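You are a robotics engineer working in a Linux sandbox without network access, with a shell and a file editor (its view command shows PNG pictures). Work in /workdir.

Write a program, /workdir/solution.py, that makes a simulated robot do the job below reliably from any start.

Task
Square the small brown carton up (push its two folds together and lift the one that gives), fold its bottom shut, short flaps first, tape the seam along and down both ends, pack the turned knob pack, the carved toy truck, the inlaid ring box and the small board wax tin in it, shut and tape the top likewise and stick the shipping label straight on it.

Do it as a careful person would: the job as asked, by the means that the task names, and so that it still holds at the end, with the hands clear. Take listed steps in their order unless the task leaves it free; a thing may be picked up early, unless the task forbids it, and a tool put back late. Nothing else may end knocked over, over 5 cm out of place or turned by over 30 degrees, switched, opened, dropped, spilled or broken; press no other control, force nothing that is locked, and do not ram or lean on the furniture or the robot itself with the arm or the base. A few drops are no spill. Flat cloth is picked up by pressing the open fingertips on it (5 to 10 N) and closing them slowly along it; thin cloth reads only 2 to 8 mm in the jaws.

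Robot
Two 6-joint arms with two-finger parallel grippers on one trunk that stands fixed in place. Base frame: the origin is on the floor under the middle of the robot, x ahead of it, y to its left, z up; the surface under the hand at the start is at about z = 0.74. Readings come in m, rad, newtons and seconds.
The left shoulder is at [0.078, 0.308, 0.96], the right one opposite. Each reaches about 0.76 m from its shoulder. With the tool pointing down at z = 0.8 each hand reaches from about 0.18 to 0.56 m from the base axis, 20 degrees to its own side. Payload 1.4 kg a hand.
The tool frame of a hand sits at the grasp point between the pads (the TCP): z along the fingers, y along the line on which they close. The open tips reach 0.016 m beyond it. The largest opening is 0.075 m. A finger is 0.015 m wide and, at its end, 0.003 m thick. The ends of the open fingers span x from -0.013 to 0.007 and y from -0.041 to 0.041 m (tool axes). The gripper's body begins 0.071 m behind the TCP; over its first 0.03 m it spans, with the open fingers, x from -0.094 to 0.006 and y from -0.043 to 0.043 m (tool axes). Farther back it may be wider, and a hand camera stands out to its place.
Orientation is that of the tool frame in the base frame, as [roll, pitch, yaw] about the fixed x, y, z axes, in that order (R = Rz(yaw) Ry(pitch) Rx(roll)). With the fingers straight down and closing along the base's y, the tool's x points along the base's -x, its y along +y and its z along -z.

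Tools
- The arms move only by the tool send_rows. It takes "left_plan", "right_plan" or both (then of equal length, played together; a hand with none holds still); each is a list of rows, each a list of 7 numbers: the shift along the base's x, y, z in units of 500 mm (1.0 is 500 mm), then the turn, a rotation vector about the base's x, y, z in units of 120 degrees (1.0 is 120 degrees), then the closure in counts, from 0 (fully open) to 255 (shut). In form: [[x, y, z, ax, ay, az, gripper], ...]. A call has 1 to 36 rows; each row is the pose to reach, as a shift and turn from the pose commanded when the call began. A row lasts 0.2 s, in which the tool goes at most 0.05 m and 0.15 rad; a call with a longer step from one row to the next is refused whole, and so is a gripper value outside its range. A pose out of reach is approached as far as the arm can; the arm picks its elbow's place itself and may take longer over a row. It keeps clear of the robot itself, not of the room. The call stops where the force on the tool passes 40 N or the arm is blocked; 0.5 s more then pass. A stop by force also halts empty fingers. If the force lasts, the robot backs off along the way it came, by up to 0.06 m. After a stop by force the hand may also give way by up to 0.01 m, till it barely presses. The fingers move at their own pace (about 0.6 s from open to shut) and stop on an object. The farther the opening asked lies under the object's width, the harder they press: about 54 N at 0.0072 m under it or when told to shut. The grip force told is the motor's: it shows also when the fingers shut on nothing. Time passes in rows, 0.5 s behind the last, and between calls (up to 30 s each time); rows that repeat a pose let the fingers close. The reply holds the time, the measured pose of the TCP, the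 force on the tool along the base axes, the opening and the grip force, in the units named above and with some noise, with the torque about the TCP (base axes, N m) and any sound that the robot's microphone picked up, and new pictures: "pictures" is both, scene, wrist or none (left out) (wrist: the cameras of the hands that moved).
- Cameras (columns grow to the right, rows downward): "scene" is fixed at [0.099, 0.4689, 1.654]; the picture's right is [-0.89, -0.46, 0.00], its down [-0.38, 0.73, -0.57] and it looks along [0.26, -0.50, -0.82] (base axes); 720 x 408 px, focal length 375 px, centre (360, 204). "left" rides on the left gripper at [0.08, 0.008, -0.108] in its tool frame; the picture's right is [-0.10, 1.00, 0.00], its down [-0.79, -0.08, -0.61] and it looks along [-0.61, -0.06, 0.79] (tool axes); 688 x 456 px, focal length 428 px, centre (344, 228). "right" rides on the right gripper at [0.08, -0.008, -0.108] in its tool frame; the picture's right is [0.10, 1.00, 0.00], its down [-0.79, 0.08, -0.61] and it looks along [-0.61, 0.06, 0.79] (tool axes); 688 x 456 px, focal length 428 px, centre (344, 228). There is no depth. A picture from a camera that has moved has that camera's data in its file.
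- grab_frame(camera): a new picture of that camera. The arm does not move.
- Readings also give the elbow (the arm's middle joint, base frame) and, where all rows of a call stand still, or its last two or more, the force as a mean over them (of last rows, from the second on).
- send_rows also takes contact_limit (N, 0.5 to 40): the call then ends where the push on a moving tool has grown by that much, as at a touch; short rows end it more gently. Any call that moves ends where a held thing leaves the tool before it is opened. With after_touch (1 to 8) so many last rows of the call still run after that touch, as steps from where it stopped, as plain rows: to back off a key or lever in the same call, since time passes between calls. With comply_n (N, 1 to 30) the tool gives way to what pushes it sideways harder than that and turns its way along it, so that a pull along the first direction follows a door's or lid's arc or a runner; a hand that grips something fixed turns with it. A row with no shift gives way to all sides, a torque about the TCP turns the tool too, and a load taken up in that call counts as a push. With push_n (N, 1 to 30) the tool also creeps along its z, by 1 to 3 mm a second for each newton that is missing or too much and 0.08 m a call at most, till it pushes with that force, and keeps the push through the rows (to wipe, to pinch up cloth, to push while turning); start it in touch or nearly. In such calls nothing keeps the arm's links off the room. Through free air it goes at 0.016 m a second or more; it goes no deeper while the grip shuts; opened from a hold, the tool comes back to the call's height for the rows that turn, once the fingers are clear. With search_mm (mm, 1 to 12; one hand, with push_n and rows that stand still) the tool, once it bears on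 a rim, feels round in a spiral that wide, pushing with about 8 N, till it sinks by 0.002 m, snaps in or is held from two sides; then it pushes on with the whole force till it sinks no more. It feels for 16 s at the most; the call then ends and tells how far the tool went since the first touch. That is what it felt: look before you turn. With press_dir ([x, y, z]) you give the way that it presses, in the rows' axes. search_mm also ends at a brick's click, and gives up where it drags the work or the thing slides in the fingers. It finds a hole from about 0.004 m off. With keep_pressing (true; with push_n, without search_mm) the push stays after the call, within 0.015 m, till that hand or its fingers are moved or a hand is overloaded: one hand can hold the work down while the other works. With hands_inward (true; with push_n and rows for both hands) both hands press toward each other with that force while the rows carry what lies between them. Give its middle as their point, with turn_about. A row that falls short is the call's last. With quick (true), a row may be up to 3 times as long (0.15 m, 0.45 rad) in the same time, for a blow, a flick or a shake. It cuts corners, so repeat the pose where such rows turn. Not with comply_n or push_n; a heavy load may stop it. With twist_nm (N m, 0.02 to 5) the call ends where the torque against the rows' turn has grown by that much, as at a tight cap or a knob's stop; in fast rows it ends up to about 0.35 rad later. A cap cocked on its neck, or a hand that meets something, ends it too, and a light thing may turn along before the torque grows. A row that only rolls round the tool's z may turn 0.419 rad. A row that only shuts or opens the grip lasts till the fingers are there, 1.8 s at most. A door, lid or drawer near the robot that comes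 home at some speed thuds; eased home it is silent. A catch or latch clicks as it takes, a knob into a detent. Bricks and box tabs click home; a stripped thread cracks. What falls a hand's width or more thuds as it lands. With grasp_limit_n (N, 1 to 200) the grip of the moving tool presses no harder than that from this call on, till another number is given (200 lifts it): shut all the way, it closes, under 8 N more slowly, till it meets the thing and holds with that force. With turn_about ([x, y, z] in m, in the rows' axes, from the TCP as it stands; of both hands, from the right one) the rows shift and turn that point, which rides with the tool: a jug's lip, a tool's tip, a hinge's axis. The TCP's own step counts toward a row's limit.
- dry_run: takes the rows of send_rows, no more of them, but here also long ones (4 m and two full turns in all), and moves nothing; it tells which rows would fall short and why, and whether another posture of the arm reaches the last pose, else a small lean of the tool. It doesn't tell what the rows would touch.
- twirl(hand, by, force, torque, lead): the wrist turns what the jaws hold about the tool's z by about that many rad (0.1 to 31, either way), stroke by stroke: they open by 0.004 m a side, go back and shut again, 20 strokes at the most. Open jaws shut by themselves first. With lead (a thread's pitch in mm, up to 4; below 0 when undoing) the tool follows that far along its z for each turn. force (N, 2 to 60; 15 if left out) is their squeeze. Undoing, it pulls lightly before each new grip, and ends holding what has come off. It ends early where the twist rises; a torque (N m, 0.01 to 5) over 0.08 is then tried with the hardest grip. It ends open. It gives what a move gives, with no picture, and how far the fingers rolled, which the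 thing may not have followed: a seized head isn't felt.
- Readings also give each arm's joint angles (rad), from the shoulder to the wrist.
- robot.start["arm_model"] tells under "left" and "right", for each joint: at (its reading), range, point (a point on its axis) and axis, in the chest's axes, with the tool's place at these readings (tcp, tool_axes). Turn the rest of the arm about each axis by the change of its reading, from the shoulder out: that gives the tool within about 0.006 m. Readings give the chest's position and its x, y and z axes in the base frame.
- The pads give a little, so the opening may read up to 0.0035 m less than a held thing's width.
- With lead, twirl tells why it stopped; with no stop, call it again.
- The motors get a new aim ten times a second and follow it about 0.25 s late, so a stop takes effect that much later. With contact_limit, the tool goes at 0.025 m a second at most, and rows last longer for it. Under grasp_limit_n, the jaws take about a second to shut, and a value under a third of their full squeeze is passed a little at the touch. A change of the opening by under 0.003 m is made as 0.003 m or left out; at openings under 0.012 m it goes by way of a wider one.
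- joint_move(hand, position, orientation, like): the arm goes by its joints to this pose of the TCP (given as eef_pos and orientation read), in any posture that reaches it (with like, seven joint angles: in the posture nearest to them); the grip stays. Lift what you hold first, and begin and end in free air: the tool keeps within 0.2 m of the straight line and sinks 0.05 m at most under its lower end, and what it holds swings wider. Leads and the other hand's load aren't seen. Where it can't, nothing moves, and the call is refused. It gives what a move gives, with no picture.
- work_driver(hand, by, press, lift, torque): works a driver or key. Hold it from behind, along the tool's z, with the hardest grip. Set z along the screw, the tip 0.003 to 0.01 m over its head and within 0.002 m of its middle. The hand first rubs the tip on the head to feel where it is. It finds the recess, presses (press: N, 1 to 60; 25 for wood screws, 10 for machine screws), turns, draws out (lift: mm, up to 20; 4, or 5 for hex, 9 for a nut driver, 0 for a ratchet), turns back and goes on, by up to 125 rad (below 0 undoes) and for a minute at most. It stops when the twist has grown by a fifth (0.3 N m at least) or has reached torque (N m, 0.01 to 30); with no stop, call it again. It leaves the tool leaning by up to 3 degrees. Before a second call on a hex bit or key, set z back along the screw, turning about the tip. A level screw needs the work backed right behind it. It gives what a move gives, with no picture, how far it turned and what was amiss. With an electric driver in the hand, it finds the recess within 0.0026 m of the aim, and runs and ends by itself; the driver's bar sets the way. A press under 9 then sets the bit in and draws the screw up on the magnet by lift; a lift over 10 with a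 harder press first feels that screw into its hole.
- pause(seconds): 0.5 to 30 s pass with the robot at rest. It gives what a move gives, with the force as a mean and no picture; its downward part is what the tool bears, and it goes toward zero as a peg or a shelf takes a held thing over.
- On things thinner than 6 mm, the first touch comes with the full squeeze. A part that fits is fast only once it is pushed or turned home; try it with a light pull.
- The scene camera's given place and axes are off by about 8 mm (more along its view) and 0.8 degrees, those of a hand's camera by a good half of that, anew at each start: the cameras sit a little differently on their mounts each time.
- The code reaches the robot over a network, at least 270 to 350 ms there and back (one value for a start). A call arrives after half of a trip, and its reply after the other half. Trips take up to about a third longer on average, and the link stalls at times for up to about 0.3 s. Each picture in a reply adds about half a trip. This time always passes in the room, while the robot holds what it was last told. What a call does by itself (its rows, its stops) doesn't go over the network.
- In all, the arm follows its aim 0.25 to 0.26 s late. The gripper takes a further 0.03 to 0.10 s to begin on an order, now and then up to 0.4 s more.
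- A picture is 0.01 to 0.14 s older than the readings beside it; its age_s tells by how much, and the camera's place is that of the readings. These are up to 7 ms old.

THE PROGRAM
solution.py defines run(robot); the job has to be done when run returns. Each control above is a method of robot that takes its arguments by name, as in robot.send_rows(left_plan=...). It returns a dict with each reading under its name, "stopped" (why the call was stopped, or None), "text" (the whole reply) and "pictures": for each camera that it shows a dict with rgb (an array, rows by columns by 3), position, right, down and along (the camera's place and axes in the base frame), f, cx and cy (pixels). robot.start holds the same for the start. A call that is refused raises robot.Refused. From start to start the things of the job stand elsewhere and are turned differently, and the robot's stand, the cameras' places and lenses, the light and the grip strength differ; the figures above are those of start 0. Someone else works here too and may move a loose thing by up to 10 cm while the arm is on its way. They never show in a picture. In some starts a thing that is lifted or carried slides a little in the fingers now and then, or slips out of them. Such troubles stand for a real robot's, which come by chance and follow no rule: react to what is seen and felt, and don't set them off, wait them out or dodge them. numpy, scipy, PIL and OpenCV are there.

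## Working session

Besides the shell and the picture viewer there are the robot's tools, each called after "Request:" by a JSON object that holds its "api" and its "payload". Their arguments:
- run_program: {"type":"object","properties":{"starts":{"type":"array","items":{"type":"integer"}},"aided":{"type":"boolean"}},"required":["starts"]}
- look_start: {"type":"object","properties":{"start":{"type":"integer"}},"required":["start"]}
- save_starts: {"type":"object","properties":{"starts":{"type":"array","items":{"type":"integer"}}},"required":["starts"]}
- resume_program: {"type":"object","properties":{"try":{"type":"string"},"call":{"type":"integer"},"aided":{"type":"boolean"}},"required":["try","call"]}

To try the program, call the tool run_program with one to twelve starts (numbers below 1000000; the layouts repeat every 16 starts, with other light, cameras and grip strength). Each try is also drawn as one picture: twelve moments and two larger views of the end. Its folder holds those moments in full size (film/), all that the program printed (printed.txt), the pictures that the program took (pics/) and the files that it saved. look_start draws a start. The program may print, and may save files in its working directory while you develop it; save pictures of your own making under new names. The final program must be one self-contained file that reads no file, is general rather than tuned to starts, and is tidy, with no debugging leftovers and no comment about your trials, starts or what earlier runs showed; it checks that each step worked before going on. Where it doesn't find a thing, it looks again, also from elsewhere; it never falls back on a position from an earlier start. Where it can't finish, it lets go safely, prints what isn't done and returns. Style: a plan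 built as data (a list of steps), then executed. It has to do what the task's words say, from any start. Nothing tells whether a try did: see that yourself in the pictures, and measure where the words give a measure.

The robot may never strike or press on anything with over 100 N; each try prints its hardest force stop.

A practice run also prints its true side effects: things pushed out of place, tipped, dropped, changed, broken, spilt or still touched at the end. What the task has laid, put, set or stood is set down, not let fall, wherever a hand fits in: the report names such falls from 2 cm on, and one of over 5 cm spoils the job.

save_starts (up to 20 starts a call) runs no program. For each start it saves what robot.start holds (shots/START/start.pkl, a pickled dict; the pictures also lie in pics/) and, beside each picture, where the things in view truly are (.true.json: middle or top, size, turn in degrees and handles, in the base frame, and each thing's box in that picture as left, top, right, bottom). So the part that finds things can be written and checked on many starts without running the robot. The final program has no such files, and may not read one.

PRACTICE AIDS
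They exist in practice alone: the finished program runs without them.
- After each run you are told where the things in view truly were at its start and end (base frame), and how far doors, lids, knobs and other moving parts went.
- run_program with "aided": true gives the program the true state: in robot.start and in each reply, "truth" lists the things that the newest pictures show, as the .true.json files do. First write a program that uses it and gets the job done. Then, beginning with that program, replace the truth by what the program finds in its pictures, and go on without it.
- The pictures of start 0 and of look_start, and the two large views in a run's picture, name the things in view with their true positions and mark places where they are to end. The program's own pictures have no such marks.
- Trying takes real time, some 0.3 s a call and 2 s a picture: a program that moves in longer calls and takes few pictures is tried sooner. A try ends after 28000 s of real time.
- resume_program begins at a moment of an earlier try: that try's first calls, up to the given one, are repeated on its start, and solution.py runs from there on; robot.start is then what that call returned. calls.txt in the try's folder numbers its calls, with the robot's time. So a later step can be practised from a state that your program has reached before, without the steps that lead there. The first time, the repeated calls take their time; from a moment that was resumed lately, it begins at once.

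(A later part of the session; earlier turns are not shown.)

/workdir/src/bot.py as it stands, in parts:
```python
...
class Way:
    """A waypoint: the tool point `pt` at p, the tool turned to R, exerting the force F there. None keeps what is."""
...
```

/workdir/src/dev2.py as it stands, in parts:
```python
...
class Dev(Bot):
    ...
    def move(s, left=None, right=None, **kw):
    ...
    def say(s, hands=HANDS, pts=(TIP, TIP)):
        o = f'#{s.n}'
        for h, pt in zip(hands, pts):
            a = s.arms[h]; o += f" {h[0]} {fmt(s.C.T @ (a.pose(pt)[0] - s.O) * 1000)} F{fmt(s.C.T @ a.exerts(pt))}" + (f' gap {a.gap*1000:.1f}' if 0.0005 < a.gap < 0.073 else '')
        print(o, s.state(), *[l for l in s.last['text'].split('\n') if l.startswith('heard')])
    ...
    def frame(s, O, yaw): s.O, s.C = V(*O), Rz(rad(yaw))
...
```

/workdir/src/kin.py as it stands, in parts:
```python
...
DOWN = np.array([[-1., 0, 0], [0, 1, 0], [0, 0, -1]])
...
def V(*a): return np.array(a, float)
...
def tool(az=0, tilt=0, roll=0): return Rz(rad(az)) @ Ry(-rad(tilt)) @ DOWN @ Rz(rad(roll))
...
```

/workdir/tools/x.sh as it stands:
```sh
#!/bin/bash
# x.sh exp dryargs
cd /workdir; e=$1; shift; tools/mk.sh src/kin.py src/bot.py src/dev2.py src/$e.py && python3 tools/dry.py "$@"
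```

```bash
cd /workdir; cat src/kin.py src/bot.py src/shape.py
```

```text
import math, time, pickle
import numpy as np
import cv2
from scipy.spatial.transform import Rotation as Rot

TABLE = 0.74
DOWN = np.array([[-1., 0, 0], [0, 1, 0], [0, 0, -1]])
HANDS = ('left', 'right')
SIDE = {'left': 1, 'right': -1}
rad, deg = math.radians, math.degrees
def V(*a): return np.array(a, float)
def rotv(v): return Rot.from_rotvec(v).as_matrix()
def logR(R): return Rot.from_matrix(R).as_rotvec()
def Rx(a): c, s = math.cos(a), math.sin(a); return np.array([[1, 0, 0], [0, c, -s], [0, s, c]])
def Ry(a): c, s = math.cos(a), math.sin(a); return np.array([[c, 0, s], [0, 1, 0], [-s, 0, c]])
def Rz(a): c, s = math.cos(a), math.sin(a); return np.array([[c, -s, 0], [s, c, 0], [0, 0, 1]])
def unit(v): return np.asarray(v, float) / np.linalg.norm(v)
norm = np.linalg.norm
Q_LO = V(-2.583, -1.536, 0.035, -1.536, 0.035, -2.059)
Q_HI = V(3.019, 2.059, 3.054, 1.536, 3.107, 2.059)
UPPER, FORE, FORE_UP, WRIST = 0.264, math.hypot(0.245, 0.06), math.atan2(0.06, 0.245), 0.074
TCP_OFF = V(0.044, 0, 0.1663)
def fk(h, q, full=False):
    s = SIDE[h]; Z = Rz(-s * q[0])
    sh = V(0.06, 0.3 * s, 0.96) + Z[:, 0] * 0.02
    a = q[1]; el = sh + Z @ V(math.sin(a), 0, math.cos(a)) * UPPER
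    a += q[2] - math.pi / 2; wr = el + Z @ V(math.cos(a - FORE_UP), 0, -math.sin(a - FORE_UP)) * FORE
    A = Z @ Ry(a + q[3] - math.pi / 2); w = wr - A[:, 2] * WRIST
    B = A @ Rx(s * (q[4] - math.pi / 2)); R = B @ Rz(s * q[5]) @ DOWN
    p = w + R @ TCP_OFF
    if full: return p, R, np.array([V(0.06, 0.3 * s, 0.96), sh, el, wr, w, w]), np.array([V(0, 0, -s), Z[:, 1], Z[:, 1], Z[:, 1], s * A[:, 0], s * B[:, 2]])
    return p, R
def jac(h, q):
    p, R, P, A = fk(h, q, True)
    return np.vstack([np.cross(A, p - P).T, A.T])
def ik(h, p, R):
    """Joint angles and the margin to the nearest joint limit (negative: out of reach)."""
    s = SIDE[h]; w = p - R @ TCP_OFF - V(0.06, 0.3 * s, 0.96)
    yaw = math.atan2(w[1], w[0]); M = Rz(-yaw) @ R @ DOWN
    a5 = -math.asin(max(-1, min(1, M[1, 2]))); pitch = math.atan2(M[0, 2], M[2, 2]); a6 = math.atan2(M[1, 0], M[1, 1])
    x = math.hypot(w[0], w[1]) - 0.02 + WRIST * math.sin(pitch); z = w[2] + WRIST * math.cos(pitch)
    d = math.hypot(x, z); c = (d * d - UPPER ** 2 - FORE ** 2) / (2 * UPPER * FORE)
    bend = math.acos(max(-1, min(1, c)))
    q2 = math.atan2(x, z) - math.atan2(FORE * math.sin(bend), UPPER + FORE * math.cos(bend)); q3 = bend + FORE_UP
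    q = V(-s * yaw, q2, q3, pitch - q2 - q3 + math.pi, s * a5 + math.pi / 2, s * a6)
    return q, min((q - Q_LO).min(), (Q_HI - q).min(), (UPPER + FORE - d) * 10)
def tool(az=0, tilt=0, roll=0): return Rz(rad(az)) @ Ry(-rad(tilt)) @ DOWN @ Rz(rad(roll))
STIFF = V(65, 65, 65, 12, 10, 10)
def lean(h, p, R, *loads):
    """The pose to aim at so that the hand stays at (p, R) while it exerts the forces: (point in the tool frame, force)."""
    q = ik(h, p, R)[0]
    w = sum(np.r_[F, np.cross(R @ a, F)] for a, F in loads)
    return fk(h, q + jac(h, q).T @ w / STIFF)
HULL = np.array([[-0.044, 0, -0.125, 0.033], [-0.044, 0, -0.085, 0.03], [-0.08, 0, -0.085, 0.015], [0, 0, -0.085, 0.012], [-0.044, 0.03, -0.085, 0.015],
                 [-0.044, -0.03, -0.085, 0.015], [0.08, 0, -0.108, 0.02], [0.04, 0, -0.12, 0.008], [-0.02, 0, -0.04, 0.015], [0, 0, 0.01, 0.004]])
def balls(h, q):
    """The arm as balls: middles and radii."""
    p, R, P, _ = fk(h, q, True)
    arm = [P[2], (P[2] + P[3]) / 2, 0.25 * P[2] + 0.75 * P[3], P[3], P[4]]
    return np.vstack([arm, p + HULL[:, :3] @ R.T]), np.r_[0.04, 0.03, 0.03, 0.035, 0.035, HULL[:, 3]]
def from_box(X, lo, hi):
    d = np.maximum(lo - X, X - hi)
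    return norm(np.maximum(d, 0), axis=-1) + np.minimum(d.max(-1), 0)
def room(h, q):
    """How far the arm stays from the robot's own body."""
    X, r = balls(h, q); y = 0.3 * SIDE[h]
    return (np.min([from_box(X, V(-1, -0.42, 0.822), V(0.165, 0.42, 0.845)), from_box(X, V(-1, -0.074, 0), V(-0.032, 0.074, 1.25)),
                    from_box(X, V(0.06, y, 0.8), V(0.06, y, 0.96)) - 0.057], 0) - r).min() - 0.015
def ease(h, p, R, pt, spare=0.14):
    """R, pitched by the least that keeps the wrist off its stop while the tool point pt is at p."""
    for _ in range(12):
        q, margin = ik(h, p - R @ pt, R); over = q[3] - np.clip(q[3], Q_LO[3] + spare, Q_HI[3] - spare)
        if abs(over) < 0.005: break
        R = rotv(Rz(-SIDE[h] * q[0])[:, 1] * -over * 0.7) @ R
    return R
def apart(ql, qr):
    """How far the two arms stay from each other, beyond the gap that the robot keeps."""
    (X, r), (Y, s) = balls('left', ql), balls('right', qr)
    return (norm(X[:, None] - Y, axis=2) - r[:, None] - s).min() - 0.045
DRAG = V(4.5, 10, 8.5, 7.5, 6, 7) / 1000
TIP = V(-0.002, 0, 0.016)
class Trouble(Exception): pass
class Way:
    """A waypoint: the tool point `pt` at p, the tool turned to R, exerting the force F there. None keeps what is."""
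    def __init__(s, p=None, R=None, grip=None, F=(0, 0, 0), pt=TIP, joints=False):
        s.p, s.R, s.grip, s.F, s.pt, s.joints = p, R, grip, V(*F), pt, joints
class Arm:
    def __init__(s, h, reply):
        s.h = h; s.dq = np.zeros(6); s.load = None
        s.grip = 0 if reply[h + '_finger_gap'] > 0.07 else 255
        s.take(reply); s.reset()
    def take(s, reply):
        h = s.h
        s.read = V(*reply[h + '_eef_pos']), Rot.from_euler('xyz', reply[h + '_orientation']).as_matrix()
        s.q_read = ik(h, *s.read)[0]
        s.gap = reply[h + '_finger_gap']; s.force = V(*reply[h + '_wrist_force'])
    def reset(s):
        s.cmd = s.read; s.q = s.q_read + s.dq; s.slip = np.zeros(6); s.trim = np.zeros(6); s.push = np.zeros(6)
    def pose(s, pt=TIP):
        p, R = fk(s.h, s.q_read + s.dq); return p + R @ pt, R
    def goal(s, pt=TIP):
        p, R = fk(s.h, s.q); return p + R @ pt, R
    def give(s, q, pt, F):
        return jac(s.h, q).T @ np.r_[F, np.cross(fk(s.h, q)[1] @ pt, F)] / STIFF
    def exerts(s, pt=TIP):
        """The force that the hand exerts at pt, from how far the joints trail their aim."""
        q = s.q_read + s.dq; trail = ik(s.h, *s.cmd)[0] - s.q_read - s.slip * DRAG
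        if s.load: trail -= s.give(q, s.load[0], V(0, 0, s.load[1]))
        A = np.array([s.give(q, pt, F) for F in np.eye(3)]).T
        return np.linalg.lstsq(A / DRAG[:, None], trail / DRAG, rcond=None)[0]
    def solve(s, p, R, pt):
        q, margin = ik(s.h, p - R @ pt, R)
        if margin < 0 and norm(fk(s.h, q)[0] + R @ pt - p) > 1e-4 or min((q - s.dq - Q_LO).min(), (Q_HI - q + s.dq).min()) < 0:
            raise Trouble(f'the {s.h} arm cannot reach {np.round(p, 3)} {np.round(q, 2)}')
        return q
    def ends(s, w):
        p0, R0 = s.goal(w.pt)
        return p0, R0, p0 if w.p is None else V(*w.p), R0 if w.R is None else w.R
    def count(s, w, step, turn):
        p0, R0, p1, R1 = s.ends(w)
        n = max(norm(p1 - p0) / step, norm(logR(R1 @ R0.T)) / turn)
        return math.ceil(max(n, abs(s.solve(p1, R1, w.pt) - s.q).max() / turn, 1) - 1e-6)
    def rows(s, w, n):
        p0, R0, p1, R1 = s.ends(w); q0, q1 = s.q, s.solve(p1, R1, w.pt)
        push0, push1 = s.push, s.give(q1, w.pt, w.F); turn = logR(R1 @ R0.T); out = []
        if w.grip is not None: s.grip = w.grip
        for k in np.arange(1, n + 1) / n:
            q = q0 + (q1 - q0) * k if w.joints else s.solve(p0 + (p1 - p0) * k, rotv(turn * k) @ R0, w.pt)
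            s.slip = np.clip(s.slip + (q - s.q) / 0.003, -1, 1); s.trim = s.trim * np.exp(-abs(q - s.q) / 0.015)
            s.q, s.push = q, push0 + (push1 - push0) * k
            aim = q - s.dq + s.slip * DRAG + s.push + s.trim
            if s.load: aim = aim + s.give(q, s.load[0], V(0, 0, s.load[1]))
            out.append((*fk(s.h, np.clip(aim, Q_LO + 0.003, Q_HI - 0.003)), s.grip))
        return out
class Bot:
    def __init__(s, robot):
        s.robot = robot; s.last = robot.start
        s.arms = {h: Arm(h, robot.start) for h in HANDS}
        s.left, s.right = s.arms['left'], s.arms['right']
    def send(s, **kw):
        s.last = s.robot.send_rows(**kw)
        for a in s.arms.values(): a.take(s.last)
    def move(s, left=None, right=None, step=0.03, turn=0.12, hold=0, **kw):
        """Plays the hands' waypoints together. False where the call was stopped."""
        ways = {s.arms[h]: w if isinstance(w, list) else [w] for h, w in (('left', left), ('right', right)) if w}
        rows = {a: [] for a in ways}; before = {a: dict(vars(a)) for a in ways}
        try:
            for k in range(max(map(len, ways.values()))):
                now = {a: w[k] for a, w in ways.items() if k < len(w)}
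                n = max(a.count(w, step, turn) for a, w in now.items())
                for a in ways: rows[a] += a.rows(now[a], n) if a in now else rows[a][-1:] * n
        except Trouble:
            for a in ways: vars(a).update(before[a])
            raise
        fine = {a: [(*a.cmd, a.grip)] for a in ways}
        for k in range(len(rows[a])):
            n = math.ceil(max(max(norm(rows[a][k][0] - fine[a][-1][0]) / 0.048, norm(logR(rows[a][k][1] @ fine[a][-1][1].T)) / 0.145, 1e-3) for a in ways))
            for a in ways:
                (p0, R0, _), (p1, R1, grip) = fine[a][-1], rows[a][k]
                fine[a] += [(p0 + (p1 - p0) * j / n, rotv(logR(R1 @ R0.T) * j / n) @ R0, grip) for j in range(1, n + 1)]
        fine = {a: r[1:] + r[-1:] * hold for a, r in fine.items()}
        for k in range(0, len(fine[a]), 36):
            s.send(**{a.h + '_plan': [[*map(float, (p - a.cmd[0]) / 0.5), *map(float, logR(R @ a.cmd[1].T) / rad(120)), int(grip)]
                                      for p, R, grip in r[k:k + 36]] for a, r in fine.items()}, **kw)
            if s.last['stopped'] or 'out of reach' in s.last['text']:
                for a in s.arms.values() if s.last['stopped'] else ways: a.reset()
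                return False
            for a, r in fine.items(): a.cmd = r[k:k + 36][-1][:2]
        return True
    def settle(s, *hands, tol=0.0012, tries=2):
        """Takes out what is left between the goal and the readings, in free air."""
        for _ in range(tries):
            off = [s.arms[h] for h in hands if norm(s.arms[h].pose()[0] - s.arms[h].goal()[0]) > tol]
            if not off: return
            for a in off:
                miss = a.q - a.q_read - a.dq
                miss *= abs(miss) > 0.002
                slip = np.where(miss == 0, a.slip, np.sign(miss))
                a.trim = a.trim + miss * (0.5 + 0.5 * (slip * a.slip > 0.5)); a.slip = slip
            s.move(**{a.h: Way() for a in off}, hold=1)
UP = V(0, 0, 1); O3 = V(0, 0, 0)
def hand_points(gap):
    """Points on the skin of a hand in its tool frame, and how far each lies behind the fingertips."""
    P = []
    for s in (0, 10, 20, 32, 44, 56, 70):
        flare = gap * 500 + 3 + 0.18 * min(s, 20) + 0.65 * max(s - 20, 0); back = -max(9, 8 + s * 0.98)
        for x in np.linspace(back, 6, 2 + s // 20):
            P += [(x, y, 16 - s) for k in (-1, 1) for y in (k * flare, k * gap * 500)]
    P += [(x, y, z) for z in (-71, -101) for x in np.linspace(-94, 6, 6) for y in (-43, -22, 0, 22, 43)]
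    P += [(-44 + 31 * math.cos(a), 31 * math.sin(a), z) for z in (-120, -145, -170) for a in np.arange(8) * math.pi / 4]
    P += [(x, 0, -128 + x / 8) for x in (0, 20, 40, 60)] + [(80 + x, y, -108 + z) for x in (-18, 18) for y in (-22, 22) for z in (-22, 8)]
    return np.array(P) / 1000
def distance(X, boxes):
    """How far each point stays from the nearest of the boxes (middle, axes, half sizes)."""
    return np.min([from_box((X - c) @ A, -h, h) for c, A, h in boxes], 0)
def standing(O, C, H, short=(0, 0), long=(0, 0)):
    B = []
    for k, s in enumerate((-1, 1)):
        a, b = rad(short[k]), rad(long[k])
        B += [(V(s * 111.8, 0, (H - 7) / 2), np.eye(3), V(1.75, 78.5, (H - 7) / 2)), (V(0, s * 76.8, (H - 3.5) / 2), np.eye(3), V(113.5, 1.75, (H - 3.5) / 2)),
              (V(s * (111.8 - 37.75 * math.sin(a)), 0, H - 7 + 37.75 * math.cos(a)), Ry(-s * a), V(1.75, 71.5, 37.75)),
              (V(0, s * (76.8 - 37.75 * math.sin(b)), H - 3.5 + 37.75 * math.cos(b)), Rx(s * b), V(108, 1.75, 37.75))]
    return [(O + C @ c / 1000, C @ A, h / 1000) for c, A, h in B]
```

```bash
cd /workdir; cat src/dev2.py; cat src/e32.py 2>/dev/null || ls exp* 
```

```text
DQ = {9: {'right': [0.48, -1.35, 1.37, -0.92, 0.66, -3.43], 'left': [-1.55, 0.12, 1.03, 2.88, -0.75, -1.78]},
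      15: {'right': [-0.32, 0.36, -1.2, 3.05, 0.37, 0.26], 'left': [-0.85, -0.6, 1.12, 0.04, -0.6, -1.97]}}
import copy
def fmt(v, k=0): return '[' + ' '.join(f'{x:.{k}f}' for x in v) + ']'
class Dev(Bot):
    def __init__(s, robot, start=9, resume=None):
        Bot.__init__(s, robot); s.n = 0; s.log = []; s.C, s.O = np.eye(3), V(0, 0, 0); s.quiet = False
        s.T = {t['name'].replace('small brown ', ''): t for t in robot.start.get('truth', [])}
        for h, a in s.arms.items(): a.dq = np.radians(DQ[start][h]); a.reset()
        if resume:
            s.log = [r for r in pickle.load(open(f'/workdir/runs/{resume[0]}/log.pkl', 'rb')) if r['n'] <= resume[1]]
            s.n = resume[1]
            for h, a in s.arms.items(): vars(a).update(s.log[-1]['arms'][h]); a.take(robot.start)
            for r in s.log: r['pictures'] = {}
    def note(s, r):
        s.n += 1; r = dict(r); r['n'] = s.n; s.log.append(r)
        if r.get('truth'): s.T = {t['name'].replace('small brown ', ''): t for t in r['truth']}
    def send(s, **kw):
        Bot.send(s, **kw); s.note(s.last)
        if s.last['stopped'] or 'reach' in s.last['text']: print('  NOTE', s.last['stopped'], [l[:150] for l in s.last['text'].split('\n') if 'reach' in l])
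    def move(s, left=None, right=None, **kw):
        ok = Bot.move(s, left, right, **kw)
        for h, a in s.arms.items():
            if room(h, a.q) < 0.0: print('  TIGHT', h, f'{room(h, a.q):.3f}')
        g = apart(*[ik(h, *a.cmd)[0] for h, a in s.arms.items()]), apart(s.left.q, s.right.q)
        if min(g) < 0.005: print('  TIGHT arms', fmt(V(*g) * 1000))
        s.log[-1]['arms'] = {h: copy.deepcopy(vars(a)) for h, a in s.arms.items()}
        if not s.quiet: s.say([h for h, w in (('left', left), ('right', right)) if w], [(w[-1] if isinstance(w, list) else w).pt for w in (left, right) if w])
        return ok
    def say(s, hands=HANDS, pts=(TIP, TIP)):
        o = f'#{s.n}'
        for h, pt in zip(hands, pts):
            a = s.arms[h]; o += f" {h[0]} {fmt(s.C.T @ (a.pose(pt)[0] - s.O) * 1000)} F{fmt(s.C.T @ a.exerts(pt))}" + (f' gap {a.gap*1000:.1f}' if 0.0005 < a.gap < 0.073 else '')
        print(o, s.state(), *[l for l in s.last['text'].split('\n') if l.startswith('heard')])
    def state(s):
        T = getattr(s, 'T', {})
        o = ' '.join(f"{''.join(w[0] for w in n.split()[1:-1])}{'W' if 'wall' in n else ''}={t['now']:.0f}" for n, t in sorted(T.items()) if 'now' in t and abs(t['now']) >= 0.5 and n != 'carton back wall' and n not in getattr(s, 'mute', ()))
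        if 'carton' in T: o += f" c{fmt(V(*T['carton']['centre']) * 1000)} {T['carton']['yaw']:.0f} t{T['carton']['tilt']}"
        return o
    def pic(s, cam='scene'):
        r = s.robot.grab_frame(camera=cam); s.note(r); s.log[-1]['arms'] = {h: copy.deepcopy(vars(a)) for h, a in s.arms.items()}
        return r
    def frame(s, O, yaw): s.O, s.C = V(*O), Rz(rad(yaw))
    def W(s, x, y, z): return s.O + s.C @ V(x, y, z) / 1000
    def F(s, x, y, z): return s.C @ V(x, y, z)
def run(robot):
    b = make(robot)
    try: main(b)
    except Trouble as e: print('TROUBLE', e)
    finally: pickle.dump(b.log, open('log.pkl', 'wb'))
O3 = V(0, 0, 0)
def Free(h, p, R, *a, pt=TIP, **k): return Way(p, ease(h, p, R, pt), *a, pt=pt, **k)
def stand_frame(b):
    t = b.T['carton']; th = rad([v for n, v in b.T.items() if n in ('carton left wall', 'carton right wall')][0]['now'])
    C = Rz(rad(t['yaw'])); b.frame(V(*t['centre'][:2], 0.74) + C @ V(0.075 * math.cos(th), 0.0768, 0), t['yaw'])
def lean_out(b, h, a, fwd=0): return b.C @ Rx(rad(fwd)) @ Rz(rad(0 if h == 'left' else 180)) @ tool(0, a)
UP = V(0, 0, 1); ROLLER = V(0.151, -0.052, 0.029); REV = DOWN @ Rz(math.pi); GRASP = V(-0.055, -0.018, 0.025)
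ROLL_PT = REV.T @ (ROLLER - GRASP); GUN_LOAD = (REV.T @ (V(0.03, -0.005, 0.025) - GRASP), 4.0)
def gunR(d, i):
    i = rad(i); x = -d * math.cos(i) - UP * math.sin(i); y = -d * math.sin(i) + UP * math.cos(i)
    return np.array([x, y, np.cross(x, y)]).T
def fetch_gun(b):
    g = V(0.396, -0.530, 0.765); up = V(0, 0, 0.1); b.quiet = True
    b.move(right=[Way(V(0.36, -0.42, 0.98), tool(-20, 10), pt=O3, joints=True), Way(g + up, DOWN, 90, pt=O3, joints=True)], hold=1)
    b.move(right=Way(g, pt=O3), step=0.02, hold=1); b.settle('right')
    b.move(right=Way(grip=255, pt=O3), hold=4)
    b.right.load = (DOWN.T @ V(0.11, 0.013, 0), 4.0); Z = Rz(rad(62)); g2 = V(0.37, -0.55, 0.765)
    b.move(right=[Way(g + up / 4, pt=O3), Way(g2 + up / 4, Z @ DOWN, pt=O3), Way(g2 + up / 20, pt=O3)], step=0.015, hold=1); b.settle('right')
    b.right.load = None
    b.move(right=Way(g2, pt=O3), hold=1); p, R = b.right.pose(O3); Z = Rz(math.atan2(-R[1, 0], -R[0, 0])); g3 = V(*p[:2], 0.765) + Z @ V(0.025, 0, 0)
    b.move(right=Way(grip=90, pt=O3), hold=3)
    b.move(right=[Way(g2 + up, pt=O3), Way(g3 + up, Z @ REV, pt=O3, joints=True)], turn=0.14, hold=1)
    b.move(right=Way(g3, pt=O3), step=0.02, hold=1); b.settle('right')
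    b.move(right=Way(grip=255, pt=O3), hold=4)
    b.right.load = GUN_LOAD; b.quiet = False
    b.move(right=Way(g3 + up * 1.8, pt=O3), step=0.015, hold=1)
def eye_pose(h, eye, at):
    s = SIDE[h]; al = unit(V(-0.61, -0.06 * s, 0.79)); dn = V(-0.79, -0.08 * s, -0.61); dn = unit(dn - al * (dn @ al)); Rc = np.array([np.cross(dn, al), dn, al]).T
    a = unit(at - eye); best = []
    for r in range(0, 360, 10):
        d = rotv(a * rad(r)) @ unit(np.cross(a, np.cross(V(0, 0, 1), a))); R = np.array([np.cross(d, a), d, a]).T @ Rc.T
        p = eye - R @ V(0.08, 0.008 * s, -0.108); q, m = ik(h, p, R)
        if room(h, q) > 0: best.append((m, r, p, R))
    m, r, p, R = max(best)
    return Way(p, R, 0, pt=O3, joints=True)
def stow_gun(b):
    Z = Rz(rad(62)); g3 = V(0.37, -0.55, 0.765) + Z @ V(0.025, 0, 0); up = V(0, 0, 0.1); b.quiet = True
    stand_frame(b); d = -b.C[:, 0]
    b.move(right=[Way(b.right.goal(ROLL_PT)[0] + V(0, 0, 0.11), gunR(d, 60) @ REV, pt=ROLL_PT), Way(V(0.37, -0.42, 0.98), pt=ROLL_PT, joints=True), Way(g3 + up * 1.8 + V(0, -0.03, 0), Z @ REV, pt=O3, joints=True), Way(g3 + up / 12, pt=O3)], turn=0.1, hold=1); b.settle('right')
    b.right.load = None
    b.move(right=Way(g3, pt=O3), hold=1); b.move(right=Way(grip=90, pt=O3), hold=3); b.move(right=Way(g3 + up * 1.5, pt=O3)); b.quiet = False
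def make(robot): return Dev(robot, 9)
def main(b):
    W, F = b.W, b.F
    def fr(): b.frame((*b.T['carton']['centre'][:2], 0.74), b.T['carton']['yaw'])
    b.quiet = True; b.move(left=Way(V(0.3, 0.2, 0.95), tool(-30, 20), joints=True), right=Way(V(0.36, -0.36, 0.9), DOWN, 255, joints=True)); fr()
    b.move(right=Way(W(185, 10, 30), tool(0, 5)), hold=1)
    b.move(right=Way(W(185, 10, 9), F=(0, 0, -10)), step=0.01, hold=1)
    for tilt, roll, fz, x in ((48, 90, 1, 70), (40, 90, 1, 70), (55, 90, 0, 70), (40, 70, 1, 70), (45, 110, 1, 70), (48, 90, -1, 70), (48, 90, 1, 25)):
        fr(); R = b.C @ tool(60, tilt, -roll); print('--', tilt, roll, fz, x); b.quiet = True
        b.move(left=Way(W(x - 8, -146, 40), R, 255, joints=True), hold=1)
        b.move(left=Way(W(x - 8, -142, 0), F=(0, 0, -2)), step=0.012, hold=1); b.say(['left']); b.quiet = False
        b.move(left=Way(W(x, -122, 2), F=F(0, 2, -fz)), right=Way(F=F(0, -1, -10)), step=0.005, hold=1)
        b.move(left=Way(W(x, -110, 3), F=F(0, 5, -fz)), right=Way(F=F(0, -3, -10)), step=0.005, hold=1); b.quiet = True
        b.move(left=[Way(W(x - 8, -146, 6)), Way(W(x - 8, -146, 40))], right=Way(F=F(0, 0, -10)), step=0.012)
```

```bash
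cd /workdir; for e in 6 7 8 10 11 13; do echo "## e$e"; cat src/e$e.py; done
```

```text
## e6
def make(robot): return Bot(robot, 9, ('/workdir/runs/010_start9/log.pkl', 9))
TIP = V(-0.003, 0, 0.016)
def main(b):
    C = Rz(rad(-95.2)); O = V(0.464, -0.133, 0.74)
    W = lambda x, y, z: O + C @ V(x, y, z)
    def hand(tilt, fwd): return C @ Ry(rad(tilt)) @ Rx(rad(fwd)) @ Rz(rad(90)) @ DOWN
    def tip(h, x, z, tilt, F=(0, 0)):
        R = hand(tilt, 12 if h == 'left' else 0); return (*lean(h, W(x, 0, z) - R @ TIP, R, (TIP, C @ V(F[0], 0, F[1]))), 255)
    def both(l, r, **k):
        b.go({'left': [tip('left', *l)], 'right': [tip('right', *r)]}, say=False, **k); say()
    def say():
        o = f'#{b.n}'
        for h in HANDS:
            p, R = b.pose(h); o += f" {h[0]} {np.round(C.T @ (p + R @ TIP - O) * 1000)} F {np.round(C.T @ b.last[h + '_wrist_force'])}"
        T = b.truth(b.last)
        print(o, [(n[7:], t['now']) for n, t in T.items() if 'wall' in n and 'now' in t], T.get('carton', {}).get('tilt'))
    for f in (2, -2, 12, 18, 24, 30, 35):
        both((-0.110, 0.0, -10, (max(f, 4), -3 - f * 0.15)), (0.256, 0.06, 30, (-f, -f * 0.15)), step=0.01, hold=1)
        if f in (-2, 35): b.pic()
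## e7
def run(robot):
    rng = np.random.default_rng(1); out = []
    rd = lambda r, h: (np.array(r[h + '_eef_pos']), Rot.from_euler('xyz', r[h + '_orientation']).as_matrix())
    cmd = {h: rd(robot.start, h) for h in HANDS}
    qc = {h: ik(h, *cmd[h])[0] for h in HANDS}
    for k in range(48):
        args = {}; new = {}
        for h in HANDS:
            while True:
                if k % 4 == 0:
                    p = V(rng.uniform(0.28, 0.5), SIDE[h] * rng.uniform(0.2, 0.42), rng.uniform(0.88, 1.0))
                    q, m = ik(h, p, tool(rng.uniform(-20, 20), rng.uniform(0, 40), rng.uniform(-30, 30)))
                    if m > 0.15: break
                else:
                    q = qc[h] + rng.uniform(-1, 1, 6) * 0.06; break
            new[h] = q
        n = max(2, *[math.ceil(abs(new[h] - qc[h]).max() / 0.06) for h in HANDS])
        for h in HANDS:
            P = [fk(h, qc[h] + (new[h] - qc[h]) * j / n) for j in range(1, n + 1)]
            args[h + '_plan'] = [[*map(float, (p - cmd[h][0]) / 0.5), *map(float, logR(R @ cmd[h][1].T) / rad(120)), 0] for p, R in P]
            cmd[h] = P[-1]
        r = robot.send_rows(**args)
        r2 = robot.pause(seconds=0.5) if k % 6 == 0 else None
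        qc = new
        out.append((dict(qc), {a: r[a] for a in r if a != 'pictures'}, r2 and {a: r2[a] for a in r2 if a != 'pictures'}))
        if r['stopped'] or 'reach' in r['text']: print(k, r['text'][-200:]); break
    pickle.dump(out, open('id.pkl', 'wb'))
## e8
def make(robot): return Dev(robot, 9, ('017_start9', 31))
def main(b):
    b.frame((0.489, -0.120, 0.74), -93); W, F = b.W, b.F
    Rr = b.C @ Ry(rad(25)) @ Rz(rad(90)) @ DOWN
    def arc(a, f=0, y=-30, out=0):
        r = rad(a); return Way(W(110 + 150 * math.cos(r) + (6 + out) * math.sin(r) - 4, y, max(4, 3 + 150 * math.sin(r) - out * math.cos(r) - 18)), Rr, F=F(-f * math.sin(r) - f * 0.5, 0, f * math.cos(r) * 0.5))
    b.move(right=Way(W(190, -30, 150)), hold=1)
    b.move(left=Way(W(65, -172, 8), F=F(2, -5, -7)), step=0.01, hold=1)
    b.move(left=Way(b.left.pose()[0], F=(0, 0, -8)), step=0.01, hold=1)
    b.pic()
    b.move(right=Way(W(190, -60, 150)), hold=1)
    if 'carton' in b.T: b.frame((*b.T['carton']['centre'][:2], 0.74), b.T['carton']['yaw'])
    Rr = b.C @ Ry(rad(25)) @ Rz(rad(90)) @ DOWN
    for top in (128, 134):
        b.move(right=[arc(a, 2) for a in np.arange(75, top + 1, 5)] + [arc(top, 2)], step=0.015, hold=2)
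        b.move(right=[arc(a, 0) for a in np.arange(top, 72, -5)], step=0.015, hold=4)
    b.move(right=Way(), hold=30)
## e10
def make(robot): return Dev(robot, 9, ('022_start9', 44))
def pinch(C, rho, g, roll):
    z = V(1, 0, 0); x = V(0, -1, 0)
    return C @ Rx(rad(rho)) @ np.c_[x, np.cross(z, x), z] @ Ry(rad(-g)) @ Rz(rad(roll))
O3 = V(0, 0, 0)
def main(b):
    b.frame((0.491, -0.127, 0.74), -96); W, F = b.W, b.F
    R = pinch(b.C, -18, 45, 180)
    b.move(left=Way(W(-100, -150, 280), None, 120), right=Way(V(0.36, -0.42, 0.99), tool(-20, 30), joints=True))
    b.move(left=Way(W(-80, -190, 200), R, 120, pt=O3, joints=True))
    b.move(left=Way(W(-45, -165, 156), R, pt=O3), hold=1); b.settle('left')
    b.pic('left')
    b.move(left=Way(W(8, -114, 155), R, pt=O3), step=0.015, hold=1)
    b.move(left=Way(grip=255, pt=O3), hold=3)
    def at(x, y, yaw, a, r, up=0):
        C = Rz(rad(yaw)); low = 0.126 * math.sin(rad(a)) + 0.0785 * math.cos(rad(a))
        return Way(V(x, y, 0.74 + low + up) + C @ Rx(rad(-a)) @ V(0, -0.114, 0.077), pinch(C, r, 45, 180), pt=O3)
    b.move(left=at(0.40, -0.125, -90, 0, -18), step=0.015, hold=1)
    for a, r in ((20, -25), (40, -42), (60, -66), (75, -80), (90, -90)):
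        b.move(left=at(0.40 - a / 90 * 0.05, -0.125, -90, a, r), step=0.015, hold=1)
    b.pic()
    b.move(left=Way(grip=120, pt=O3), hold=3)
    p, R = b.left.goal(O3)
    b.move(left=Way(p - R[:, 2] * 0.06, pt=O3), hold=1)
    b.pic()
## e11
def make(robot): return Dev(robot, 9, ('029_start9', 74))
def Free(h, p, R, *a, pt=TIP, **k): return Way(p, ease(h, p, R, pt), *a, pt=pt, **k)
O3 = V(0, 0, 0)
def main(b):
    b.frame((0.358, -0.108, 0.74), -90); W, F = b.W, b.F
    def lean_out(h, a, fwd=0): return b.C @ Rx(rad(fwd)) @ Rz(rad(0 if h == 'left' else 180)) @ tool(0, a)
    def short(h, phi, y, r=55, out=4, f=0):
        a = rad(phi); x = 110 - r * math.sin(a) + (out + 3.5) * math.cos(a); z = 173 + r * math.cos(a) + out * math.sin(a)
        R = b.C @ Ry(-SIDE[h] * rad(np.interp(phi, (0, 110), (25, 10)))) @ tool(90)
        return Free(h, W(-SIDE[h] * x, y, z), R, 255, F=F(SIDE[h] * f * math.cos(a), 0, -f * math.sin(a)))
    def deep(h, phi, f, r=50):
        a = rad(phi); x = 110 - r * math.sin(a) + 5 * math.cos(a); z = 173 + r * math.cos(a) + 4 * math.sin(a)
        return Free(h, W(-SIDE[h] * x, 0, z), lean_out(h, np.interp(phi, (90, 160), (30, 5))), 255, F=F(SIDE[h] * f * math.cos(a), 0, -f * math.sin(a)))
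    b.move(right=Free('right', W(90, 0, 250), lean_out('right', 30), joints=True))
    b.move(right=[deep('right', a, 3) for a in range(75, 136, 15)], step=0.015, hold=1)
    for a in (145, 155, 165):
        b.move(right=deep('right', a, 4), hold=1)
    b.move(right=Way(F=F(3, 0, -2)), hold=15)
    b.move(right=[deep('right', a, 0) for a in range(150, 59, -15)], step=0.015, hold=1)
## e13
def make(robot): return Dev(robot, 9, ('032_start9', 96))
def main(b):
    W, F = b.W, b.F; stand_frame(b)
    b.move(left=Way(b.left.goal(O3)[0] + V(0, 0, 0.06), pt=O3), right=Way(grip=120, pt=O3), hold=2)
    b.move(right=Way(W(100, -77, 295), pt=O3))
    stand_frame(b); H = 176.5
    def at(h, phi, back=0, f=0, grip=None, **k):
        s, a, x, r = (-1, 75, -100, 45) if h == 'left' else (1, 58, 100, 54)
        R = lean_out(b, h, a, s * phi); p = W(x, s * (76.8 - r * math.sin(rad(phi))), H + r * math.cos(rad(phi)))
        return Way(p - R[:, 2] * back / 1000, R, grip, F=(0, 0, -f), pt=O3, **k)
    b.move(left=Way(W(-150, 0, 300), lean_out(b, 'left', 60), pt=O3, joints=True), right=Free('right', W(130, 30, 295), lean_out(b, 'right', 45), pt=O3, joints=True))
    b.move(**{h: at(h, 0, 45, grip=120, joints=True) for h in HANDS}, hold=1); b.settle(*HANDS)
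    b.move(**{h: at(h, 0) for h in HANDS}, hold=1); b.settle(*HANDS)
    b.move(**{h: Way(grip=255, pt=O3) for h in HANDS}, hold=4)
    for l, r in ((15, 15), (30, 30), (45, 35), (65, 35), (82, 35), (82, 55), (82, 70)):
        b.move(left=[at('left', (l + l0) / 2 if 'l0' in dir() else l / 2, f=2), at('left', l, f=2)], right=at('right', r, f=2), step=0.012, turn=0.08, hold=1); l0 = l
    b.move(left=Way(pt=O3, F=(0, 0, -2)), hold=15)
    b.pic()
    b.move(right=[at('right', a) for a in (55, 42)], step=0.012, turn=0.08)
    b.move(right=at('right', 42, grip=200), hold=2)
    b.move(right=at('right', 42, 60))
    b.move(left=[at('left', a) for a in (65, 50)], step=0.012, turn=0.08)
    b.move(left=at('left', 50, grip=200), hold=2)
    b.move(left=at('left', 50, 60))
    b.pic()
```

```bash
cd /workdir; for e in 24 25 27 31; do echo "## e$e"; cat src/e$e.py; done; cat tools/mk.sh tools/dry.py
```

```text
## e24
def make(robot): return Dev(robot, 9, ('048_start9', 219))
def main(b):
    stand_frame(b); W, F = b.W, b.F; b.mute = ('carton left bottom flap', 'carton right bottom flap', 'carton left wall', 'carton right wall', 'carton back bottom flap', 'carton front bottom flap')
    yaw0 = b.T['carton']['yaw']; c0 = W(0, -48, 0)
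    def at(h, c, yaw, z, rho, out=0, f=0, back=0, **k):
        C = Rz(rad(yaw)); R = C @ Rx(rad(rho)) @ Rz(rad(0 if h == 'left' else 180)) @ tool(0, 45, -90 * SIDE[h])
        pt = V(-0.002, 0.0375, 0.016); pt[1] *= -np.sign(R[:, 1] @ C[:, 0] * SIDE[h])
        return Way(V(*c[:2], 0.74 + z / 1000) - C[:, 0] * SIDE[h] * (0.1135 + out / 1000) - R[:, 2] * back / 1000, R, 0, F=C[:, 0] * SIDE[h] * f, pt=pt, **k)
    both = lambda *a, **k: {h: at(h, *a, **k) for h in HANDS}
    b.move(**both(c0, yaw0, 190, 30, 70, joints=True), hold=1)
    b.move(**both(c0, yaw0, 120, 50, 70), hold=1)
    b.move(**both(c0, yaw0, 120, 50, 15), hold=1)
    b.move(**both(c0, yaw0, 120, 50, 0, 2), step=0.01, hold=1)
    b.move(**both(c0, yaw0, 120, 50, 0, 7), step=0.01, hold=2); b.pic()
    c1 = V(0.41, -0.12)
    for t in (15, 30, 45, 60, 75, 90):
        k = t / 90; z = 126 * math.sin(rad(t)) + 120 * math.cos(rad(t)) + 12 * math.sin(rad(2 * t))
        b.move(**both(c0[:2] + (c1 - c0[:2]) * k, yaw0 + (-90 - yaw0) * k, z, 50 - t * 0.72, 0, 7), step=0.012, turn=0.08)
    b.pic()
    b.move(**both(c1, -90, 125, -15, 0, 0), hold=1)
    b.move(**both(c1, -90, 130, -15, 15, 0), hold=1)
    b.move(**both(c1, -90, 220, 10, 50, 0), hold=1)
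## e25
def make(robot): return Dev(robot, 9)
def main(b):
    b.quiet = True; b.move(left=Way(V(0.3, 0.3, 0.98), DOWN, joints=True))
    s = 1
    for g, tilt, roll, f in ((0, 0, 0, 6), (255, 0, 0, 6), (0, 15, 0, 6), (255, 15, 0, 6), (0, 30, 0, 6), (0, -12, 0, 6), (150, 0, 8, 6), (0, 0, 0, 12)):
        t = b.T.get('carton') or b.T['carton left wall']; b.frame((*b.T['carton']['centre'][:2], 0.74), b.T['carton']['yaw']); c0 = V(*b.T['carton']['centre']); y0 = b.T['carton']['yaw']
        R = Rx(rad(roll)) @ tool(0, tilt); p = b.W(100, -20, 0)
        b.move(right=Way(p + V(0, 0, 0.03), R, g, joints=True), hold=1)
        b.move(right=Way(p + V(0, 0, 0.008), F=(0, 0, -f)), step=0.01, hold=1); p0 = b.right.pose()[0]; c0 = V(*b.T['carton']['centre'])
        b.move(right=Way(p + V(0, -0.025 * s, 0.008), F=(0, -s * f * 0.4, -f)), step=0.01, hold=1); s = -s
        print(g, tilt, roll, f, 'hand', fmt((b.right.pose()[0] - p0) * 1000), 'z', f'{p0[2]*1000-740:.0f}', 'F', fmt(b.right.exerts()), 'carton', fmt((V(*b.T['carton']['centre']) - c0) * 1000), b.T['carton']['yaw'] - y0)
        b.move(right=Way(b.right.pose()[0] + V(0, 0, 0.025)))
## e27
def make(robot): return Dev(robot, 9, ('051_start9', 120))
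def main(b):
    W, F = b.W, b.F; stand_frame(b); H = 176.5; b.mute = ('carton left bottom flap', 'carton right bottom flap', 'carton left wall')
    def at(h, phi, back=0, f=0, grip=None, **k):
        s, a, x, r = (-1, 75, -100, 45) if h == 'left' else (1, 58, 100, 54)
        R = lean_out(b, h, a, s * phi); p = W(x, s * (76.8 - r * math.sin(rad(phi))), H + r * math.cos(rad(phi)))
        return Way(p - R[:, 2] * back / 1000, R, grip, F=(0, 0, -f), pt=O3, **k)
    def far(phi, f, r=60, **k):
        a = rad(phi)
        return Free('right', W(85, 76.8 - r * math.sin(a) + 4 * math.cos(a), H + r * math.cos(a) + 3 * math.sin(a)), tool(60, 28), 255, F=F(0, -f * math.cos(a), -f * math.sin(a)), **k)
    b.move(right=[far(20, 0, 100, joints=True), far(25, 0)], hold=1)
    for a, f in ((45, 2), (60, 3), (75, 5), (84, 6), (90, 8)):
        b.move(right=far(a, f, 62), step=0.012, hold=1)
    b.move(left=at('left', 50, grip=200), hold=2)
    b.move(left=at('left', 50, 50))
    Rl = lean_out(b, 'left', 30)
    b.move(left=[Way(W(-140, -10, 255), lean_out(b, 'left', 50), 120, joints=True), Way(W(-65, -5, 245), Rl)], hold=1); b.settle('left')
    for y, z, f in ((-5, 215, 2), (-2, 195, 5), (0, 181, 11)):
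        b.move(left=Way(W(-65, y, z), F=(0, 0, -f)), step=0.01, hold=2)
    b.move(right=Way(W(100, 10, 250)), hold=1); b.pic()
    fetch_gun(b); stand_frame(b); d = -b.C[:, 0]; RP = ROLL_PT - V(0.007, 0, 0)
    def gun(x, z, i, fx=0, fz=0, y=0, **k): return Way(W(x, y, z), gunR(d, i) @ REV, pt=RP, F=F(fx, 0, fz), **k)
    b.move(right=[gun(260, 170, 60, joints=True), gun(170, 130, 88)], turn=0.08, hold=2); b.settle('right')
## e31
def make(robot): return Dev(robot, 9, ('054_start9', 153))
def main(b):
    stand_frame(b); W, F = b.W, b.F; d = -b.C[:, 0]; b.mute = ('carton left bottom flap', 'carton right bottom flap', 'carton left wall', 'carton right wall')
    RP = ROLL_PT - V(0.007, 0, 0); az = deg(math.atan2(d[1], d[0]))
    def gun(x, z, i, fx=0, fz=0, y=0, **k): return Way(W(x, y, z), gunR(d, i) @ REV, pt=RP, F=F(fx, 0, fz), **k)
    P = dict(pictures='wrist')
    b.move(right=[gun(132, 118, 88), gun(126, 118, 88, -3)], step=0.01, hold=2, **P)
    b.move(right=gun(126, 147, 88, -3), step=0.008)
    b.move(right=gun(126, 175, 88, -3), step=0.008, **P)
    b.move(right=[gun(122, 188, 86, -2, -2), gun(110, 192, 82, 0, -5)], step=0.008, **P)
    b.move(right=[gun(80, 192, 80, 0, -5)], step=0.008)
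    b.move(right=[gun(50, 192, 78, 0, -5)], step=0.008, **P)
    b.move(left=Way(W(-70, 0, 215)), hold=3)
    Rl = tool(az - 180 - 60, 70, -45)
    b.move(left=[Way(W(-110, 70, 230), Rl, 255, joints=True), Way(W(-70, 52, 200))], hold=1)
    b.move(left=Way(W(-70, 52, 180), F=(0, 0, -8)), step=0.01, hold=1)
    for x, i in ((25, 70), (0, 62), (-30, 56), (-60, 50), (-85, 46), (-108, 42)):
        b.move(right=gun(x, 192, i, 0, -4), step=0.01, **(P if x in (0, -60) else {}))
    b.move(right=[gun(-122, 190, 40, -0.5, -2.5), gun(-130, 182, 40, 0, -1)], step=0.006, **P)
    b.move(right=[gun(-128, 168, 40, 0.5, -1)], step=0.006)
    b.move(right=[gun(-126, 150, 40, 2, -1)], step=0.006)
    b.move(right=[gun(-126, 120, 40, 2, -1)], step=0.006, hold=1, **P)
    for x in (-145, -165, -185, -205): b.move(right=[gun(x, 120, 40)], step=0.008, **(P if x in (-165, -205) else {}))
#!/bin/bash
cd /workdir; cat "$@" > solution.py; python3 -m py_compile solution.py
# runs solution.py against an ideal robot to catch slips before a real try
import runpy, sys, pickle, numpy as np
from scipy.spatial.transform import Rotation as Rot
class R:
    Refused=Exception
    def __init__(s,st): s.start=st; s.st=dict(st); s.st['truth']=st.get('truth',[]); s.st['stopped']=None
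    def send_rows(s,**k):
        for h in('left','right'):
            if h+'_plan' in k:
                P=np.array(k[h+'_plan']);assert len(P)<=36
                s.st[h+'_eef_pos']=np.array(s.st[h+'_eef_pos'])+P[-1,:3]*0.5
                s.st[h+'_orientation']=(Rot.from_rotvec(P[-1,3:6]*np.radians(120))*Rot.from_euler('xyz',s.st[h+'_orientation'])).as_euler('xyz')
        return dict(s.st,text='')
    def grab_frame(s,**k): return dict(s.st)
    def pause(s,**k): return dict(s.st)
if len(sys.argv)>2: st=[a for a in pickle.load(open(f'/workdir/runs/{sys.argv[1]}/log.pkl','rb')) if a.get('n',-1)<=int(sys.argv[2]) and 'left_eef_pos' in a][-1]
else:
    st=pickle.load(open(f'/workdir/shots/{sys.argv[1]}/start.pkl','rb')); sys.path.insert(0,'/workdir/tools'); import truth; st['truth']=list(truth.things(sys.argv[1]).values())
import os,io,contextlib; os.chdir('/tmp'); o=io.StringIO()
with contextlib.redirect_stdout(o): runpy.run_path('/workdir/solution.py')['run'](R(st))
L=o.getvalue().split('\n')
print(*[L[i]+' '+L[i+1][:5] for i in range(len(L)) if 'TIGHT' in L[i]],sep='\n')
print('dry ok' if 'TROUBLE' not in o.getvalue() else '\n'.join(L[-3:]))
```

View /workdir/pics/lay.png

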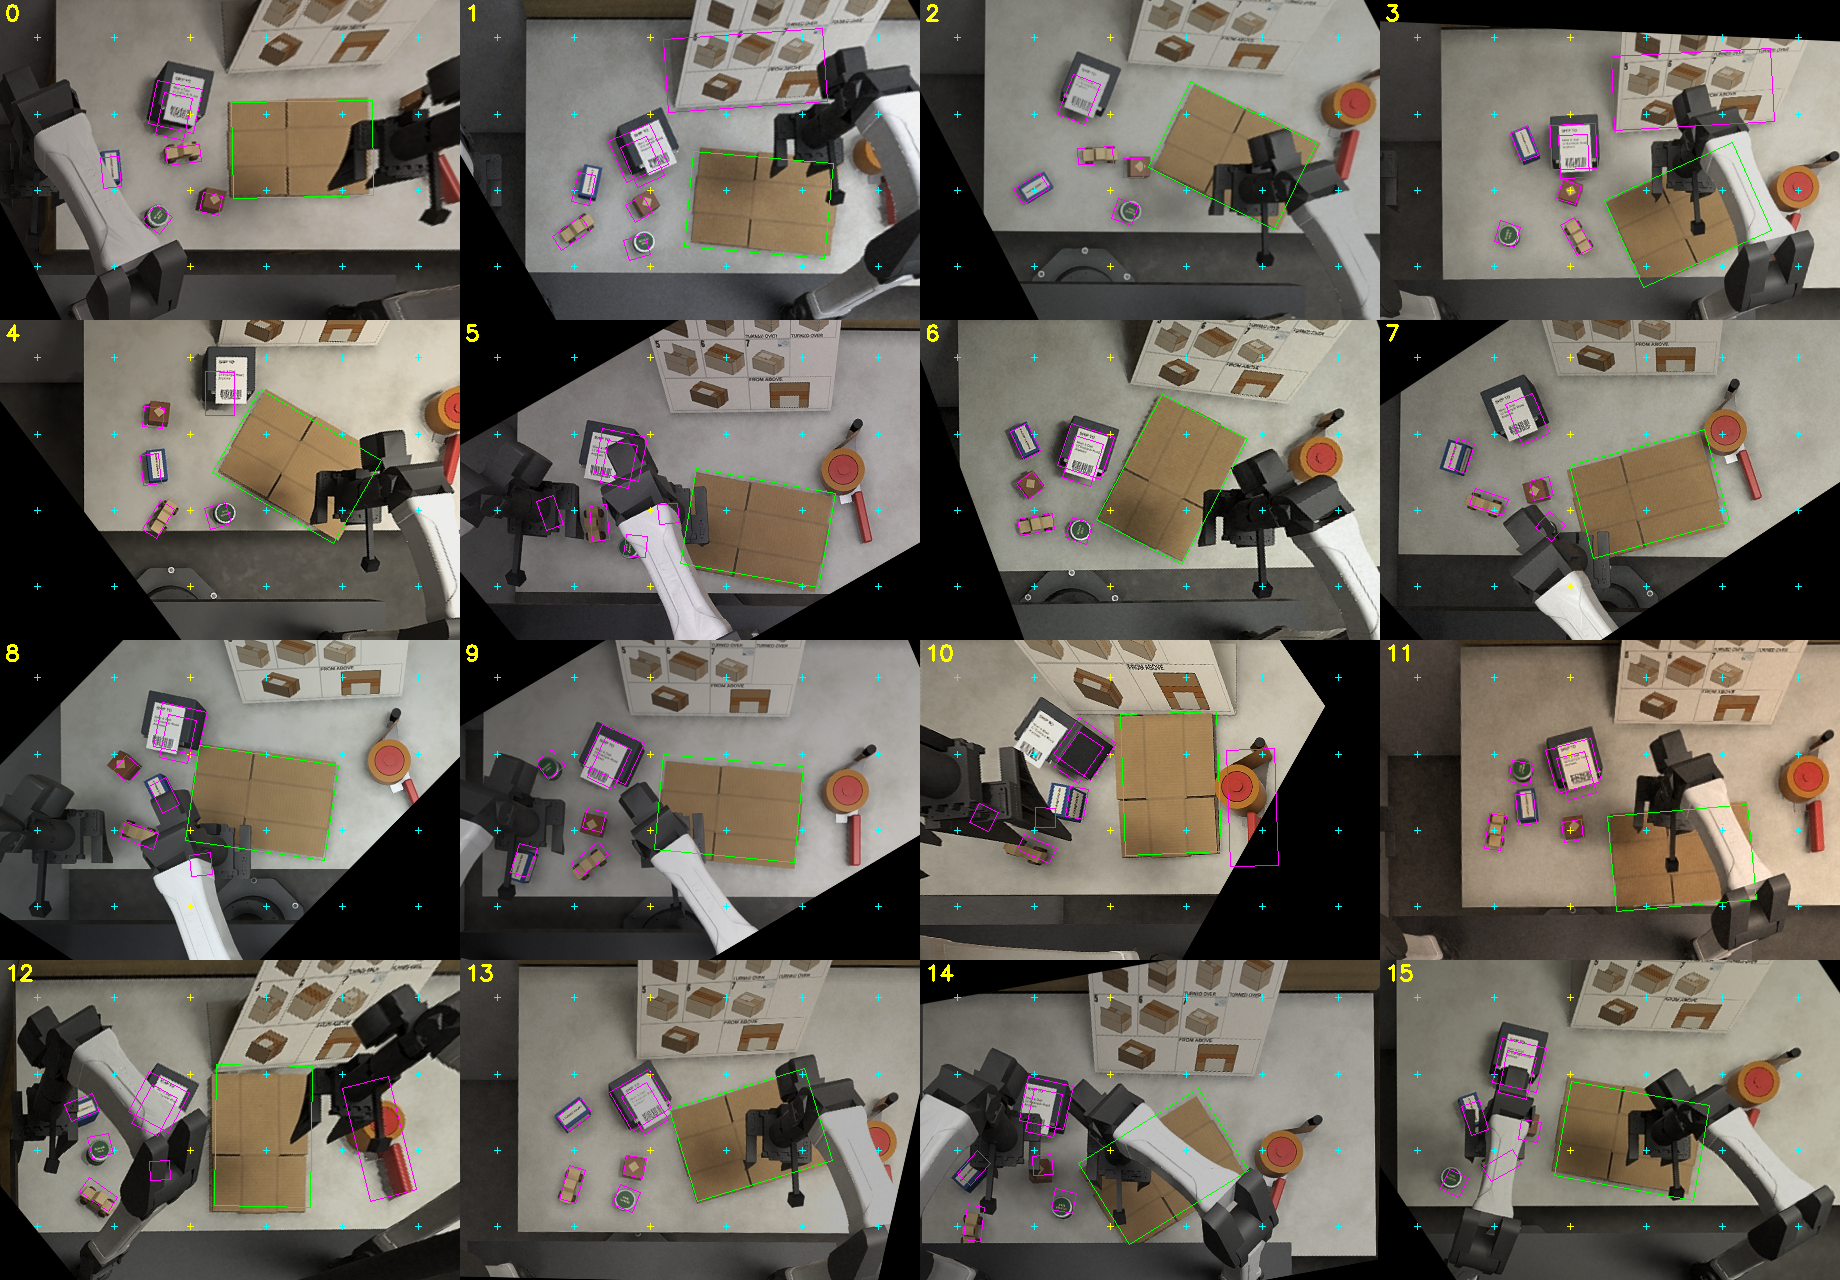

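```bash
cd /workdir; cat > src/e32.py <<'E'
def make(robot): return Dev(robot, 9)
def main(b):
    W, F = b.W, b.F
    def fr(): b.frame((*b.T['carton']['centre'][:2], 0.74), b.T['carton']['yaw'])
    b.quiet = True; b.move(left=Way(V(0.3, 0.2, 0.95), tool(-30, 20), joints=True), right=Way(V(0.36, -0.36, 0.9), DOWN, 255, joints=True)); fr()
    b.move(right=Way(W(185, 10, 30), tool(0, 5)), hold=1)
    b.move(right=Way(W(185, 10, 9), F=(0, 0, -8)), step=0.01, hold=1)
    b.move(right=Way(W(205, 40, 9), F=(2, -1, -8)), step=0.01, hold=1)
    b.move(right=Way(F=(0, 0, -10)), hold=1)
    b.O = b.O + b.C @ V(0.02, 0.03, 0)
    for tilt, roll, fz, x in ((48, 90, 1, 70), (40, 90, 1, 70), (30, 90, 1, 70), (40, 70, 1, 70), (40, 110, 1, 70), (45, 90, -1, 70), (40, 90, 1, 25)):
        if b.n > 6: fr()
        R = b.C @ tool(45, tilt, roll); print('--', tilt, roll, fz, x); b.quiet = True
        b.move(left=Way(W(x - 8, -146, 40), R, 255, joints=True), hold=1)
        b.move(left=Way(W(x - 8, -142, 0), F=(0, 0, -2)), step=0.012, hold=1); b.say(['left']); b.quiet = False
        b.move(left=Way(W(x, -122, 2), F=F(0, 2, -fz)), right=Way(F=F(0, -1, -10)), step=0.005, hold=1)
        b.move(left=Way(W(x, -110, 3), F=F(0, 5, -fz)), right=Way(F=F(0, -3, -10)), step=0.005, hold=1); b.quiet = True
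        b.move(left=[Way(W(x - 8, -146, 6)), Way(W(x - 8, -146, 40))], right=Way(F=F(0, 0, -10)), step=0.012)
E
sed -i 's/        if b.n > 6: fr()/        if b.n > 6 and b.T["carton"]["centre"][0] > 0.475: fr()/' src/e32.py; tools/x.sh e32 9
```

```text
dry ok
```

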